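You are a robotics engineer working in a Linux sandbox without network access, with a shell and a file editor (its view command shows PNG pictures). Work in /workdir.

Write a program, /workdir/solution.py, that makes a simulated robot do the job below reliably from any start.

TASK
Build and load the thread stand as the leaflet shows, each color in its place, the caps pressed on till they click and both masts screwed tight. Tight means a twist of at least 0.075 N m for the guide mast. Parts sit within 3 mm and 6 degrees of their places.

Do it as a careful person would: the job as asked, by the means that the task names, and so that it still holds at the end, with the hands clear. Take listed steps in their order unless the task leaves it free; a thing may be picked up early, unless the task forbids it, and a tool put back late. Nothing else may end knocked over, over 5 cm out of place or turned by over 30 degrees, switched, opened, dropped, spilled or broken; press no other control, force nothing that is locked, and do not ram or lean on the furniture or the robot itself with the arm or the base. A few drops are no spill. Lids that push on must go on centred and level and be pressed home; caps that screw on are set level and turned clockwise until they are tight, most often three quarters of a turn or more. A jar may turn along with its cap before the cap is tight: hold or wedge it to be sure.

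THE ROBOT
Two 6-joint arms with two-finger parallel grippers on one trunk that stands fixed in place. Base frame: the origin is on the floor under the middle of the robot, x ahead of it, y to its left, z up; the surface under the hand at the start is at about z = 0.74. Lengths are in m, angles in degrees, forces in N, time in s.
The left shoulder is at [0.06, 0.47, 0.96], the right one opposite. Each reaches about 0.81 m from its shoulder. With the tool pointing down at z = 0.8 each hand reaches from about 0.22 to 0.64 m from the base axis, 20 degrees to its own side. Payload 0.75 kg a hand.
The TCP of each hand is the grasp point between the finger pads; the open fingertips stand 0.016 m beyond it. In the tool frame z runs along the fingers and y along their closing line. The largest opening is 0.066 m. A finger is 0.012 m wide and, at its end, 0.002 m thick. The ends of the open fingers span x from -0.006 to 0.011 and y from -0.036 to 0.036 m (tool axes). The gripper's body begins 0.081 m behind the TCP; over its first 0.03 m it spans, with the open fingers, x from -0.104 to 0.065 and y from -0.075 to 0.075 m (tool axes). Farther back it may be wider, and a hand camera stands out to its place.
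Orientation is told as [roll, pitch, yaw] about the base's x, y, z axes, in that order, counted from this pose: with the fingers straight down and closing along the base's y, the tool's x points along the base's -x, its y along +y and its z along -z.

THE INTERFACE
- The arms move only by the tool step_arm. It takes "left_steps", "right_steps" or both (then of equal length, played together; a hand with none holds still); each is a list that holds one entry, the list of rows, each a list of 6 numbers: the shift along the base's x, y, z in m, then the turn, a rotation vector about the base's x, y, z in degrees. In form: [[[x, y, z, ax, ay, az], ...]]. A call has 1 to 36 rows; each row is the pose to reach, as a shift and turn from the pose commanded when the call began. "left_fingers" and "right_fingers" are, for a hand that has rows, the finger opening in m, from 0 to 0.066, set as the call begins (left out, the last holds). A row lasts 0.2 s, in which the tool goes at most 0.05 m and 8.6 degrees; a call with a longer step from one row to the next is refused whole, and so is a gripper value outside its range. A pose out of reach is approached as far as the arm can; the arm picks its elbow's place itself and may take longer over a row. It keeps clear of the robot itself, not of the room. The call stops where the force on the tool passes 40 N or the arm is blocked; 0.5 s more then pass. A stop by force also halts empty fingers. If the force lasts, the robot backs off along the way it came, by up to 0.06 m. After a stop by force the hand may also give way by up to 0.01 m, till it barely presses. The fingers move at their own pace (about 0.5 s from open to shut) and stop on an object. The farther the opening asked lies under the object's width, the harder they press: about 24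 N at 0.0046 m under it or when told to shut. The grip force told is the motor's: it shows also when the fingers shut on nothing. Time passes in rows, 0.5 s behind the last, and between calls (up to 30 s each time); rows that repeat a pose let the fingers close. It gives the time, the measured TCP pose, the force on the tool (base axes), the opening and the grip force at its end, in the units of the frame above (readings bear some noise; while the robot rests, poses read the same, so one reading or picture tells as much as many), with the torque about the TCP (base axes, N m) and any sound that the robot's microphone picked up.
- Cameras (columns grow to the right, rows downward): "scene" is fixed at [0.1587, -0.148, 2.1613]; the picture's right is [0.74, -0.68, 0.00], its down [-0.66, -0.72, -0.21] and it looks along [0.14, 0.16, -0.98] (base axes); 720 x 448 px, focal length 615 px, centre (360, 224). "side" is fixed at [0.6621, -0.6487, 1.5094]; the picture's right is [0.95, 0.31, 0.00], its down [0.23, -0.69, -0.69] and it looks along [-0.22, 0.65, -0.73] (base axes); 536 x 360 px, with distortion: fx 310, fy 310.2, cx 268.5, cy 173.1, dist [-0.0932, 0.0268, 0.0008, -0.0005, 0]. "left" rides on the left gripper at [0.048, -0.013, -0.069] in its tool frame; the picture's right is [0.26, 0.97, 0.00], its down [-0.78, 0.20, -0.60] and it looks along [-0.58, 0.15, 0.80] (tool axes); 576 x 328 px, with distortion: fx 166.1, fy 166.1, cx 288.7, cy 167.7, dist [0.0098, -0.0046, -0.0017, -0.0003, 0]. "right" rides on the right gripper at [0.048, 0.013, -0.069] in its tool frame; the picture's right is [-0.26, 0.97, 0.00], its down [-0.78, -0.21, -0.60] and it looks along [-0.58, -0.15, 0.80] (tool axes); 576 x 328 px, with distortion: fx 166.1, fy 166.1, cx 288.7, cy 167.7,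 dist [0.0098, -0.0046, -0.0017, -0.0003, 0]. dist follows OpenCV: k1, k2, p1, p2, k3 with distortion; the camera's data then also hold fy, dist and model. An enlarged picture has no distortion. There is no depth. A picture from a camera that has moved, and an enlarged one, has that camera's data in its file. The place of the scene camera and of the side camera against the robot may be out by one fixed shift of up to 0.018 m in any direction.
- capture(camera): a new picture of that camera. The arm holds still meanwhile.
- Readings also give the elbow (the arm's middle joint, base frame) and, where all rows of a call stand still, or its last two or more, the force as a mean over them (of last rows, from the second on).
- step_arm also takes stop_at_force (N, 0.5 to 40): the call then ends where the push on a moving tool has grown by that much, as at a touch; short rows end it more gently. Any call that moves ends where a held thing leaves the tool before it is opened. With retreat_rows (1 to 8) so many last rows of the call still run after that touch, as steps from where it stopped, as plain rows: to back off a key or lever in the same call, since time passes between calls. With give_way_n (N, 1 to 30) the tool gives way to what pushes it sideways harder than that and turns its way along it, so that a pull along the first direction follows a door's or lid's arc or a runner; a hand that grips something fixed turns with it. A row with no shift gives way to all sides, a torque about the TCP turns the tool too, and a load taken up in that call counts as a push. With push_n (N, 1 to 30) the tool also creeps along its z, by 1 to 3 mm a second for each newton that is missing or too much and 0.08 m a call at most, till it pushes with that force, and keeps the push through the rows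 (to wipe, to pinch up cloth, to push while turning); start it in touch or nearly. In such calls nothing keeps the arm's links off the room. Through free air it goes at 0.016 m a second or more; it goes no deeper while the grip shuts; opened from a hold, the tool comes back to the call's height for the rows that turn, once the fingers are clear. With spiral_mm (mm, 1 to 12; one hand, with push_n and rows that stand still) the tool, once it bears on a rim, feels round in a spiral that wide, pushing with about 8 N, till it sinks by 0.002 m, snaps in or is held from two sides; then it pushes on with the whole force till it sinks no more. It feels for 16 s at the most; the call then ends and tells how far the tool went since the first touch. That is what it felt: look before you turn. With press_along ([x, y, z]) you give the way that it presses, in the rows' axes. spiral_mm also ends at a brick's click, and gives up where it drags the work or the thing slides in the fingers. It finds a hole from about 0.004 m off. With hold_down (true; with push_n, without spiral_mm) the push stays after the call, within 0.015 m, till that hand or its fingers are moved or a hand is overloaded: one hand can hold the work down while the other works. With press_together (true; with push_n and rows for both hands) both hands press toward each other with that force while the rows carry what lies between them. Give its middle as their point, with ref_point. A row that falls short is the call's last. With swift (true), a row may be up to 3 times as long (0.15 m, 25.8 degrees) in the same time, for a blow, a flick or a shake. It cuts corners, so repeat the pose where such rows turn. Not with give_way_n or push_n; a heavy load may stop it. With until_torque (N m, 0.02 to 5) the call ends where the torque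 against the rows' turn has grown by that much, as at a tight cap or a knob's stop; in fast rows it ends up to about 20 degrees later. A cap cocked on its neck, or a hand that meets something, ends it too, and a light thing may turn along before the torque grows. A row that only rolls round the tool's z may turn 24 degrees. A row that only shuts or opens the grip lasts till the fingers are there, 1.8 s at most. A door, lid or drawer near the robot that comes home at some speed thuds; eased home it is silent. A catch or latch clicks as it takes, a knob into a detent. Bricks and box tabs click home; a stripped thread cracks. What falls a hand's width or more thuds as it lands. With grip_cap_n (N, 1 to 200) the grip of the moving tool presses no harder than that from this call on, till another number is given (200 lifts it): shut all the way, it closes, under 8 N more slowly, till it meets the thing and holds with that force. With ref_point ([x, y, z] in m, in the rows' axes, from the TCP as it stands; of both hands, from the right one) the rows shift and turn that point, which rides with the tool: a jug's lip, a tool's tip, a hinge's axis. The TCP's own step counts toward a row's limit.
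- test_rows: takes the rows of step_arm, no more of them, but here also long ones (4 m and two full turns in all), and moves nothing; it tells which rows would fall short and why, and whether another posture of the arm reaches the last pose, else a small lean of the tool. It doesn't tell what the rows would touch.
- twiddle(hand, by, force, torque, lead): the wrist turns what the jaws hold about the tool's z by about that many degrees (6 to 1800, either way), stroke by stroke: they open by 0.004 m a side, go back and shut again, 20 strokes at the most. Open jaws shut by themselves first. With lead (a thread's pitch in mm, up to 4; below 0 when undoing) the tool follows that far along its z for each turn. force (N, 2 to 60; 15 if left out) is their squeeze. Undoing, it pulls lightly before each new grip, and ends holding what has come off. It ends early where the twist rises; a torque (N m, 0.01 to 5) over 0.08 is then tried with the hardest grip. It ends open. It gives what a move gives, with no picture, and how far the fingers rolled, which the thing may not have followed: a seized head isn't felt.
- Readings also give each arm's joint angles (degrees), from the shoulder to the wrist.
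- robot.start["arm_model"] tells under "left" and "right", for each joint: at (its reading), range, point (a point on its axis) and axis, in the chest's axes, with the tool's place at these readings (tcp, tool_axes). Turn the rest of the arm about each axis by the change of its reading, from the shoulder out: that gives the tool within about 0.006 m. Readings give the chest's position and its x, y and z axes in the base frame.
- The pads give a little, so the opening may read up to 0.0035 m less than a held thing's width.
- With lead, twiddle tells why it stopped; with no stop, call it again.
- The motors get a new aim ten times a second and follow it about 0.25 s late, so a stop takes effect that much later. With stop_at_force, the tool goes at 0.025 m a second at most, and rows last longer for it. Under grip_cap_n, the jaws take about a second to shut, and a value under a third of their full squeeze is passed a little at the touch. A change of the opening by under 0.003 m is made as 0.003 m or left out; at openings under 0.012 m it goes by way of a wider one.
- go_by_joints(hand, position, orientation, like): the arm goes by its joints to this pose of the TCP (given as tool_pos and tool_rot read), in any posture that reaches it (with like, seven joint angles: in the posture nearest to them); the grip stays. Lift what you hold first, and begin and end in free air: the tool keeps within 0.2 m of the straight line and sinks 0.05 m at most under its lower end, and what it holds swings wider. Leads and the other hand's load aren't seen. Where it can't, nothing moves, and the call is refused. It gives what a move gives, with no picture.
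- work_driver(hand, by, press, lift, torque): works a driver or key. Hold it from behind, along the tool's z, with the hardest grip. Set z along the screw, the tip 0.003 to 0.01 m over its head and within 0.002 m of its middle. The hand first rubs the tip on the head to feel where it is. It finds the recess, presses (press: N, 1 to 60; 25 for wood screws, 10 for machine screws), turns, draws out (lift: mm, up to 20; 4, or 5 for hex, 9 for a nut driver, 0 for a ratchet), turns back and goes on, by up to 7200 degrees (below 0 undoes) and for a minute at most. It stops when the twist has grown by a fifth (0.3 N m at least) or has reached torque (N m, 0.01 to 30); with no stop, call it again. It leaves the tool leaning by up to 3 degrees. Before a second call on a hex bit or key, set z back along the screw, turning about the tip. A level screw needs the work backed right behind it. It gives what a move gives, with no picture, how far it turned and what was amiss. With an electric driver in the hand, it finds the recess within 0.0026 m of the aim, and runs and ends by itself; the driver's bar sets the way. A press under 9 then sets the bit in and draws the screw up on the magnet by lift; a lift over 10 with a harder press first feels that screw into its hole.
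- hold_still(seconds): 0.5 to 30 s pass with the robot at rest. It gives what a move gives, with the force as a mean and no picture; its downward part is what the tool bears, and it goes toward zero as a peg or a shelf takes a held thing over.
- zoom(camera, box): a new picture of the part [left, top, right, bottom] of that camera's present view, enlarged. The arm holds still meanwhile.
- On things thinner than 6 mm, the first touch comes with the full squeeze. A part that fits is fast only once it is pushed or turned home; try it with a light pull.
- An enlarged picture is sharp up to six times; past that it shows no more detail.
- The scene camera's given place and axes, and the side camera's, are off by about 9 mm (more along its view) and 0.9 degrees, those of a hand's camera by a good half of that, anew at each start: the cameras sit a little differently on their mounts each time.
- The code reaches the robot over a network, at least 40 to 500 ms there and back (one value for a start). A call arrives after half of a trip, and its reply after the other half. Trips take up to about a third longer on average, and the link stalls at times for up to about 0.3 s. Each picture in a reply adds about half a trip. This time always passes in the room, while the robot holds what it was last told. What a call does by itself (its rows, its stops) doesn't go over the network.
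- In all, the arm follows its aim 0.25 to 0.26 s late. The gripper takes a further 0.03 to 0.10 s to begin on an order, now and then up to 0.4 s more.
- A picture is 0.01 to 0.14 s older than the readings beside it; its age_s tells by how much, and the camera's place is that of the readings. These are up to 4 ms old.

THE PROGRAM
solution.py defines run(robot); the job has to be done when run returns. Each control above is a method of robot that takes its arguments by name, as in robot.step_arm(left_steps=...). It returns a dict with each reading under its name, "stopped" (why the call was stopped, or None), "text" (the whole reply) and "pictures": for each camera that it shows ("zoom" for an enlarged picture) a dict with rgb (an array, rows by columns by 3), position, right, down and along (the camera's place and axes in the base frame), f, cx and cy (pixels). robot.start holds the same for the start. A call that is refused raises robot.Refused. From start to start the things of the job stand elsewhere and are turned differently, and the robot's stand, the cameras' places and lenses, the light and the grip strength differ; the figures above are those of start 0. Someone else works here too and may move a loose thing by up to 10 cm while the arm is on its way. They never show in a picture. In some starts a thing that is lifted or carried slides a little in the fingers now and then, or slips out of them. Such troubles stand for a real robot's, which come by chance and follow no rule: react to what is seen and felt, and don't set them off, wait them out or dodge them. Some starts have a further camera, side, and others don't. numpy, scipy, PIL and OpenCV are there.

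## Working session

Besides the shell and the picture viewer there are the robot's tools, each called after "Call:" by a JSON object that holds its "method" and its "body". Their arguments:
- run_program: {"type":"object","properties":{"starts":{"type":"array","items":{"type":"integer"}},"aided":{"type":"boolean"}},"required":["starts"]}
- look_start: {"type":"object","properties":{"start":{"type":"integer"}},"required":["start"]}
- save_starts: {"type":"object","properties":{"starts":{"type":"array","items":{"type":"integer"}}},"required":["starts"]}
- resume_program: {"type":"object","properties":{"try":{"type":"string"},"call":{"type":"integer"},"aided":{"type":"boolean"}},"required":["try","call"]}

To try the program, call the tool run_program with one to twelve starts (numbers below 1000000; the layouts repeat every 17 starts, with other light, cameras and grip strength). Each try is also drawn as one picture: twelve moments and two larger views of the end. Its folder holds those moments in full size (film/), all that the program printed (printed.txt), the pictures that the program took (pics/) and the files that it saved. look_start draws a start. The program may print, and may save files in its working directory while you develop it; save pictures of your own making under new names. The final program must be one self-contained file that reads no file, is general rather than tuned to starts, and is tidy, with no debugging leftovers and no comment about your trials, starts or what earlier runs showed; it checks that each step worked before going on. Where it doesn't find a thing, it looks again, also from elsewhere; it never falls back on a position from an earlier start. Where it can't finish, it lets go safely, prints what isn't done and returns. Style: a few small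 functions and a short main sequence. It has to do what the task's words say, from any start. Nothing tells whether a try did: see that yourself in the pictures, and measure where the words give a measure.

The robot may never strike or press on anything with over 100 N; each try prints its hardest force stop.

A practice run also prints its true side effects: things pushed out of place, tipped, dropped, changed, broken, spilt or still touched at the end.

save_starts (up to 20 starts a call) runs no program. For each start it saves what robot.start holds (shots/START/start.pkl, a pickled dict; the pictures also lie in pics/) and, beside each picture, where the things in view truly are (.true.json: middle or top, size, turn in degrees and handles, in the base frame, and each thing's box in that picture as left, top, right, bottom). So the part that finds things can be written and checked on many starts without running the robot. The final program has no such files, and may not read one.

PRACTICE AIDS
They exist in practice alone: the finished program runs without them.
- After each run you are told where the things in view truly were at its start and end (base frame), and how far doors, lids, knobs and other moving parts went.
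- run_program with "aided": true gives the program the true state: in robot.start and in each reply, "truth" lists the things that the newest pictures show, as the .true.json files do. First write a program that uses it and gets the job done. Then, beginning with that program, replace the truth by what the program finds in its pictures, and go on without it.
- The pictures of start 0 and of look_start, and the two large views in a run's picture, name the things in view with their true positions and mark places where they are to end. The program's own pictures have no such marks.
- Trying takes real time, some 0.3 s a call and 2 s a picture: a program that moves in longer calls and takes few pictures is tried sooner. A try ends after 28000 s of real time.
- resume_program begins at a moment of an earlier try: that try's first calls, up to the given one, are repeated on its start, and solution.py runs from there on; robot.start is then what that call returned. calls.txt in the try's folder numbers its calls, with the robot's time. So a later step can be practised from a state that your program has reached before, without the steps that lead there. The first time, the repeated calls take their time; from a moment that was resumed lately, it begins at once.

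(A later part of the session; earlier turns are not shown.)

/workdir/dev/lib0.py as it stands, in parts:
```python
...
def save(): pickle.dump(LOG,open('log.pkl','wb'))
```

View /tmp/m.png

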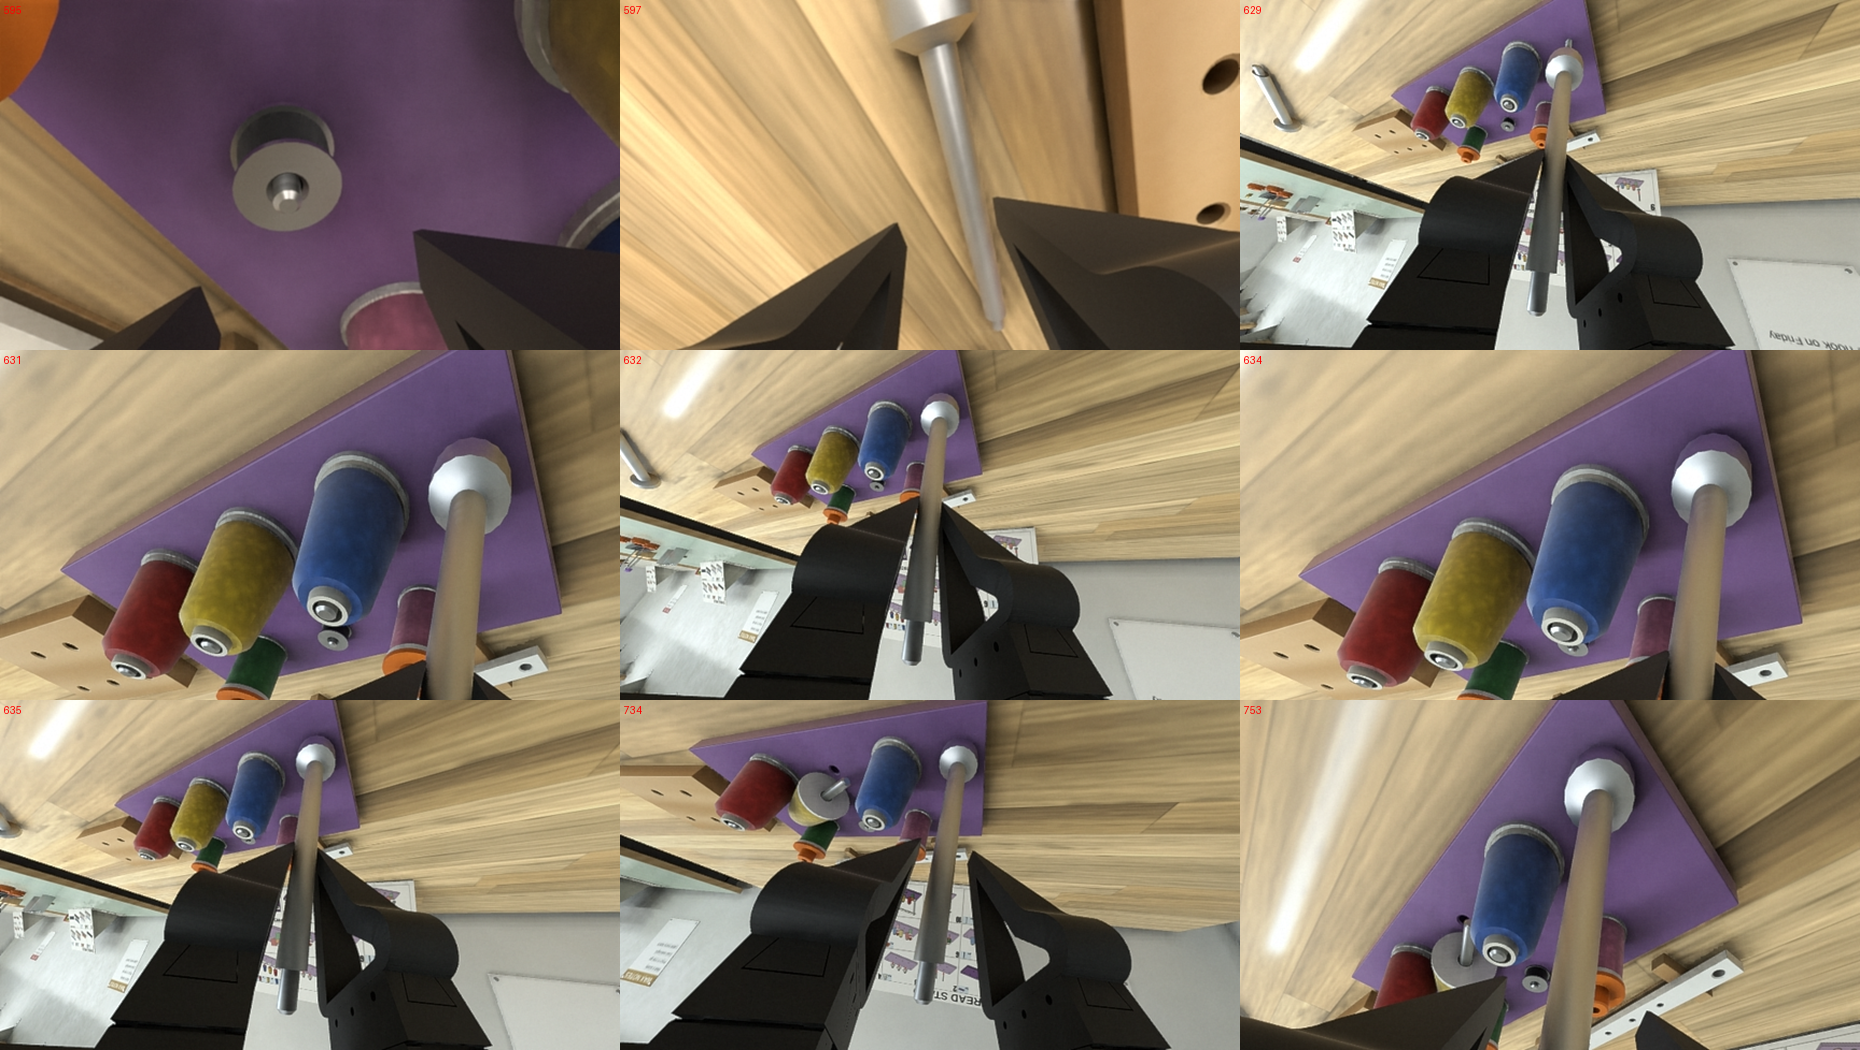

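```bash
cd /workdir; cat dev/seated.py; cat > /tmp/ends060.txt <<'E'
truly, at the end (base frame, m): thread stand base middle [0.455, -0.058, 0.759], turned -90.0 degrees; cone pin middle [0.49, 0.012, 0.793], turned -32.0 degrees; cone seat middle [0.491, 0.012, 0.778], turned -141.0 degrees; thread cone middle [0.492, 0.012, 0.801], turned -114.0 degrees; cone pin middle [0.49, -0.058, 0.793], turned -45.0 degrees; cone seat middle [0.489, -0.128, 0.778], turned -154.0 degrees; thread cone middle [0.491, -0.058, 0.801], turned 161.0 degrees; cone pin middle [0.489, -0.128, 0.793], turned -45.0 degrees; cone seat middle [0.49, -0.058, 0.778], turned 51.0 degrees; thread cone middle [0.49, -0.128, 0.801], turned 81.0 degrees; spool pin middle [0.42, 0.012, 0.786], turned -46.0 degrees; thread reel middle [0.421, 0.012, 0.787], turned -14.0 degrees; spool pin middle [0.419, -0.128, 0.786], turned -74.0 degrees; thread reel middle [0.42, -0.128, 0.787], turned -140.0 degrees; wound bobbin middle [0.42, -0.057, 0.768], turned 140.0 degrees; thread guide middle [0.49, -0.058, 0.927], turned -91.0 degrees
truly, at the end (base frame, m): thread stand base middle [0.472, -0.011, 0.759], turned -88.0 degrees; cone pin middle [0.504, 0.06, 0.793], turned 1.0 degrees; cone seat middle [0.505, 0.06, 0.778], turned -87.0 degrees; thread cone middle [0.504, 0.059, 0.801], turned 113.0 degrees; cone pin middle [0.507, -0.01, 0.793], turned -43.0 degrees; cone seat middle [0.51, -0.08, 0.778], turned -70.0 degrees; thread cone middle [0.509, -0.011, 0.801], turned -46.0 degrees; cone pin middle [0.509, -0.08, 0.793], turned -92.0 degrees; cone seat middle [0.508, -0.01, 0.778], turned 135.0 degrees; thread cone middle [0.51, -0.08, 0.801], turned 92.0 degrees; spool pin middle [0.434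, 0.057, 0.786], turned -132.0 degrees; thread reel middle [0.435, 0.057, 0.787], turned -54.0 degrees; spool pin middle [0.439, -0.082, 0.786], turned -63.0 degrees; thread reel middle [0.44, -0.082, 0.787], turned 141.0 degrees; wound bobbin middle [0.437, -0.012, 0.768], turned 111.0 degrees; thread guide middle [0.506, -0.009, 0.927], turned -88.0 degrees
truly, at the end (base frame, m): thread stand base middle [0.474, 0.024, 0.759], turned -91.0 degrees; cone pin middle [0.51, 0.094, 0.793], turned 6.0 degrees; cone seat middle [0.509, 0.024, 0.778], turned -87.0 degrees; thread cone middle [0.511, 0.093, 0.801], turned -47.0 degrees; cone pin middle [0.509, 0.024, 0.793], turned 3.0 degrees; cone seat middle [0.51, 0.094, 0.778], turned 99.0 degrees; thread cone middle [0.51, 0.024, 0.801], turned -56.0 degrees; cone pin middle [0.508, -0.046, 0.793], turned -83.0 degrees; cone seat middle [0.508, -0.046, 0.778], turned 159.0 degrees; thread cone middle [0.509, -0.047, 0.801], turned 0.0 degrees; spool pin middle [0.44, 0.094, 0.786], turned -17.0 degrees; thread reel middle [0.441, 0.094, 0.787], turned -23.0 degrees; spool pin middle [0.439, -0.046, 0.786], turned -69.0 degrees; thread reel middle [0.439, -0.046, 0.787], turned -107.0 degrees; wound bobbin middle [0.44, 0.025, 0.768], turned -32.0 degrees; thread guide middle [0.509, 0.024, 0.927], turned -91.0 degrees
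truly, at the end (base frame, m): thread stand base middle [0.516, -0.018, 0.759], turned -91.0 degrees; cone pin middle [0.552, 0.051, 0.793], turned -70.0 degrees; cone seat middle [0.55, -0.088, 0.778], turned -96.0 degrees; thread cone middle [0.553, 0.051, 0.801], turned 10.0 degrees; cone pin middle [0.551, -0.019, 0.793], turned -8.0 degrees; cone seat middle [0.552, 0.051, 0.778], turned -9.0 degrees; thread cone middle [0.552, -0.02, 0.801], turned -158.0 degrees; cone pin middle [0.55, -0.088, 0.793], turned -114.0 degrees; cone seat middle [0.551, -0.019, 0.778], turned -135.0 degrees; thread cone middle [0.551, -0.088, 0.801], turned 49.0 degrees; spool pin middle [0.482, 0.053, 0.786], turned -46.0 degrees; thread reel middle [0.483, 0.053, 0.787], turned 102.0 degrees; spool pin middle [0.479, -0.088, 0.786], turned -77.0 degrees; thread reel middle [0.48, -0.088, 0.787], turned 160.0 degrees; wound bobbin middle [0.481, -0.017, 0.768], turned 168.0 degrees; thread guide middle [0.551, -0.019, 0.927], turned -91.0 degrees
truly, at the end (base frame, m): thread stand base middle [0.496, -0.17, 0.759], turned -84.0 degrees; cone pin middle [0.523, -0.096, 0.793], turned -35.0 degrees; cone seat middle [0.531, -0.165, 0.778], turned 168.0 degrees; thread cone middle [0.523, -0.097, 0.801], turned 46.0 degrees; cone pin middle [0.531, -0.165, 0.793], turned -40.0 degrees; cone seat middle [0.539, -0.235, 0.778], turned 44.0 degrees; thread cone middle [0.532, -0.165, 0.801], turned 60.0 degrees; cone pin middle [0.539, -0.236, 0.793], turned -49.0 degrees; cone seat middle [0.523, -0.097, 0.778], turned -1.0 degrees; thread cone middle [0.538, -0.235, 0.801], turned 178.0 degrees; spool pin middle [0.454, -0.105, 0.786], turned -68.0 degrees; thread reel middle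 [0.454, -0.104, 0.787], turned 52.0 degrees; spool pin middle [0.47, -0.244, 0.786], turned -69.0 degrees; thread reel middle [0.47, -0.244, 0.787], turned 3.0 degrees; wound bobbin middle [0.462, -0.174, 0.768], turned -147.0 degrees; thread guide middle [0.53, -0.166, 0.927], turned -84.0 degrees
truly, at the end (base frame, m): thread stand base middle [0.464, -0.047, 0.759], turned -90.0 degrees; cone pin middle [0.499, 0.024, 0.793], turned 15.0 degrees; cone seat middle [0.499, -0.047, 0.778], turned -12.0 degrees; thread cone middle [0.499, 0.024, 0.801], turned -33.0 degrees; cone pin middle [0.499, -0.047, 0.793], turned -42.0 degrees; cone seat middle [0.499, -0.117, 0.778], turned -89.0 degrees; thread cone middle [0.501, -0.047, 0.801], turned 96.0 degrees; cone pin middle [0.499, -0.117, 0.793], turned -37.0 degrees; cone seat middle [0.499, 0.024, 0.778], turned 162.0 degrees; thread cone middle [0.499, -0.116, 0.801], turned 78.0 degrees; spool pin middle [0.429, 0.023, 0.786], turned -17.0 degrees; thread reel middle [0.429, 0.023, 0.787], turned 63.0 degrees; spool pin middle [0.429, -0.117, 0.786], turned -44.0 degrees; thread reel middle [0.429, -0.117, 0.787], turned 163.0 degrees; wound bobbin middle [0.429, -0.047, 0.768], turned -153.0 degrees; thread guide middle [0.498, -0.046, 0.927], turned -90.0 degrees
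truly, at the end (base frame, m): thread stand base middle [0.518, -0.115, 0.759], turned -89.0 degrees; cone pin middle [0.552, -0.045, 0.793], turned -43.0 degrees; cone seat middle [0.552, -0.045, 0.778], turned -179.0 degrees; thread cone middle [0.552, -0.046, 0.801], turned -120.0 degrees; cone pin middle [0.553, -0.114, 0.793], turned -10.0 degrees; cone seat middle [0.555, -0.184, 0.778], turned 45.0 degrees; thread cone middle [0.553, -0.114, 0.801], turned 141.0 degrees; cone pin middle [0.554, -0.184, 0.793], turned -44.0 degrees; cone seat middle [0.553, -0.114, 0.778], turned 53.0 degrees; thread cone middle [0.555, -0.185, 0.801], turned 129.0 degrees; spool pin middle [0.481, -0.046, 0.786], turned -10.0 degrees; thread reel middle [0.482, -0.046, 0.787], turned -43.0 degrees; spool pin middle [0.484, -0.186, 0.786], turned -61.0 degrees; thread reel middle [0.484, -0.186, 0.787], turned 70.0 degrees; wound bobbin middle [0.483, -0.116, 0.768], turned -142.0 degrees; thread guide middle [0.553, -0.114, 0.927], turned -89.0 degrees
truly, at the end (base frame, m): thread stand base middle [0.464, 0.058, 0.759], turned -83.0 degrees; cone pin middle [0.49, 0.132, 0.793], turned -47.0 degrees; cone seat middle [0.499, 0.063, 0.778], turned -23.0 degrees; thread cone middle [0.491, 0.131, 0.801], turned 123.0 degrees; cone pin middle [0.499, 0.063, 0.793], turned -127.0 degrees; cone seat middle [0.508, -0.007, 0.778], turned 65.0 degrees; thread cone middle [0.5, 0.063, 0.801], turned -54.0 degrees; cone pin middle [0.508, -0.007, 0.793], turned -104.0 degrees; cone seat middle [0.49, 0.132, 0.778], turned -19.0 degrees; thread cone middle [0.508, -0.006, 0.801], turned 86.0 degrees; spool pin middle [0.421, 0.123, 0.786], turned -14.0 degrees; thread reel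 middle [0.421, 0.123, 0.787], turned 10.0 degrees; spool pin middle [0.439, -0.016, 0.786], turned -123.0 degrees; thread reel middle [0.439, -0.016, 0.787], turned -41.0 degrees; wound bobbin middle [0.43, 0.054, 0.768], turned 92.0 degrees; thread guide middle [0.499, 0.062, 0.927], turned -83.0 degrees
truly, at the end (base frame, m): thread stand base middle [0.463, -0.065, 0.759], turned -86.0 degrees; cone pin middle [0.494, 0.006, 0.793], turned -43.0 degrees; cone seat middle [0.503, -0.133, 0.778], turned 82.0 degrees; thread cone middle [0.494, 0.006, 0.801], turned -146.0 degrees; cone pin middle [0.498, -0.063, 0.793], turned -41.0 degrees; cone seat middle [0.499, -0.063, 0.778], turned -69.0 degrees; thread cone middle [0.499, -0.064, 0.801], turned -41.0 degrees; cone pin middle [0.503, -0.133, 0.793], turned -96.0 degrees; cone seat middle [0.494, 0.006, 0.778], turned 39.0 degrees; thread cone middle [0.504, -0.133, 0.801], turned -74.0 degrees; spool pin middle [0.424, 0.002, 0.786], turned -42.0 degrees; thread reel middle [0.424, 0.002, 0.787], turned 8.0 degrees; spool pin middle [0.433, -0.138, 0.786], turned -79.0 degrees; thread reel middle [0.433, -0.138, 0.787], turned -151.0 degrees; wound bobbin middle [0.429, -0.068, 0.768], turned -42.0 degrees; thread guide middle [0.498, -0.063, 0.927], turned -87.0 degrees
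truly, at the end (base frame, m): thread stand base middle [0.459, 0.051, 0.759], turned -89.0 degrees; cone pin middle [0.494, 0.121, 0.793], turned -55.0 degrees; cone seat middle [0.496, -0.019, 0.778], turned 154.0 degrees; thread cone middle [0.494, 0.121, 0.801], turned -68.0 degrees; cone pin middle [0.495, 0.051, 0.793], turned 8.0 degrees; cone seat middle [0.495, 0.052, 0.778], turned 160.0 degrees; thread cone middle [0.495, 0.051, 0.801], turned 135.0 degrees; cone pin middle [0.496, -0.019, 0.793], turned -89.0 degrees; cone seat middle [0.493, 0.122, 0.778], turned 164.0 degrees; thread cone middle [0.497, -0.019, 0.801], turned -76.0 degrees; spool pin middle [0.423, 0.12, 0.786], turned -34.0 degrees; thread reel middle [0.424, 0.121, 0.787], turned 161.0 degrees; spool pin middle [0.426, -0.02, 0.786], turned -61.0 degrees; thread reel middle [0.426, -0.02, 0.787], turned 134.0 degrees; wound bobbin middle [0.425, 0.05, 0.768], turned -34.0 degrees; thread guide middle [0.495, 0.052, 0.927], turned -89.0 degrees
E
python dev/seated.py < /tmp/ends060.txt; cmp solution.py dev/final_060.py && echo same
python - <<'E'
from PIL import Image
a=Image.open('/workdir/runs/060_start208/film/08_902s.png').convert('RGB'); b=Image.open('/workdir/runs/060_start208/film/09_1114s.png').convert('RGB')
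w,h=a.size; print(a.size)
box=(int(w*.33),int(h*.25),int(w*.78),int(h*.85))
a=a.crop(box); b=b.crop(box); a=a.resize((a.width*2,a.height*2),Image.LANCZOS); b=b.resize(a.size,Image.LANCZOS)
M=Image.new('RGB',(a.width*2,a.height)); M.paste(a,(0,0)); M.paste(b,(a.width,0)); M.save('/tmp/m.png')
E
```

```text
"""Offsets of the parts from their places, from a pasted 'truly, at the end' line per row on stdin."""
import re,sys,numpy as np
P={'cone pin':([(35,70),(35,0),(35,-70)],.793),'cone seat':([(35,70),(35,0),(35,-70)],.778),'thread cone':([(35,70),(35,0),(35,-70)],.801),
   'spool pin':([(-35,70),(-35,-70)],.786),'thread reel':([(-35,70),(-35,-70)],.787),'wound bobbin':([(-35,0)],.768),'thread guide':([(35,0)],.927)}
for line in sys.stdin:
    items=[(n.strip(),np.array(eval(p)),float(a)) for n,p,a in re.findall(r'([a-z ]+) middle (\[.*?\]), turned (-?[\d.]+)',line)]
    if not items: continue
    _,b,a=items[0]; a=np.radians(a+90); R=np.array([[np.cos(a),-np.sin(a)],[np.sin(a),np.cos(a)]]); out=[]
    for n,p,_ in items[1:]:
        s,z=P[n]; out.append((round(1000*float(min(np.linalg.norm(p-np.r_[b[:2]+R@np.array(xy)/1000,z]) for xy in s)),1),n))
    print(line[:4],len(out),'parts; worst',sorted(out)[-3:])
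trul 15 parts; worst [(1.0, 'thread reel'), (1.0, 'wound bobbin'), (2.0, 'thread cone')]
trul 15 parts; worst [(1.3, 'thread cone'), (1.3, 'thread guide'), (2.4, 'thread cone')]
trul 15 parts; worst [(1.3, 'thread cone'), (1.4, 'spool pin'), (1.4, 'thread reel')]
trul 15 parts; worst [(1.0, 'spool pin'), (1.4, 'thread cone'), (1.7, 'thread cone')]
trul 15 parts; worst [(1.7, 'spool pin'), (1.7, 'thread reel'), (1.8, 'thread cone')]
trul 15 parts; worst [(1.0, 'thread cone'), (1.4, 'thread guide'), (2.0, 'thread cone')]
trul 15 parts; worst [(0.9, 'spool pin'), (1.0, 'thread cone'), (1.6, 'thread cone')]
trul 15 parts; worst [(1.2, 'thread reel'), (1.4, 'thread cone'), (1.5, 'thread cone')]
trul 15 parts; worst [(1.6, 'cone seat'), (1.6, 'thread cone'), (1.8, 'thread cone')]
trul 15 parts; worst [(1.4, 'thread cone'), (1.4, 'thread reel'), (1.9, 'thread cone')]
same
(640, 400)
```

View /tmp/m.png

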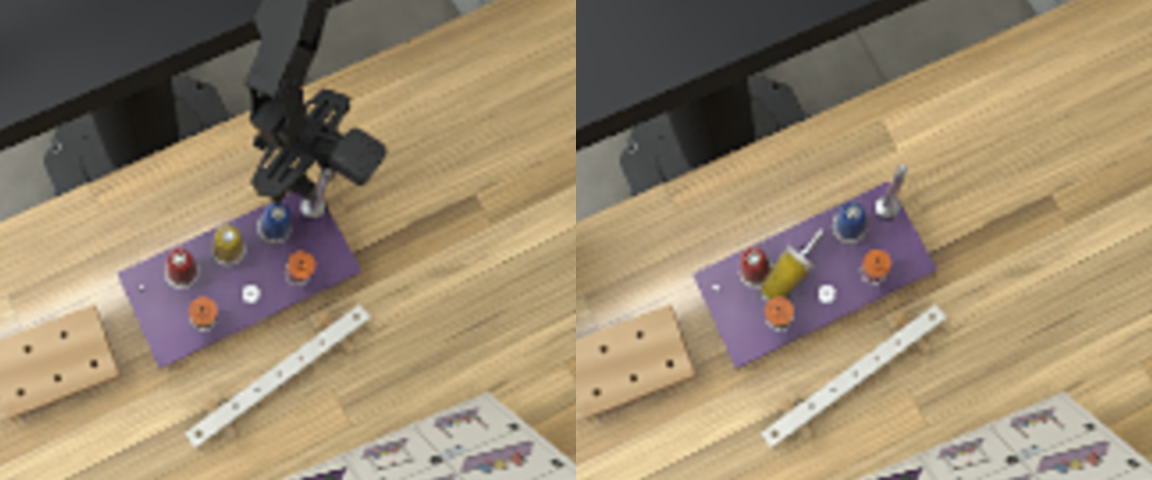

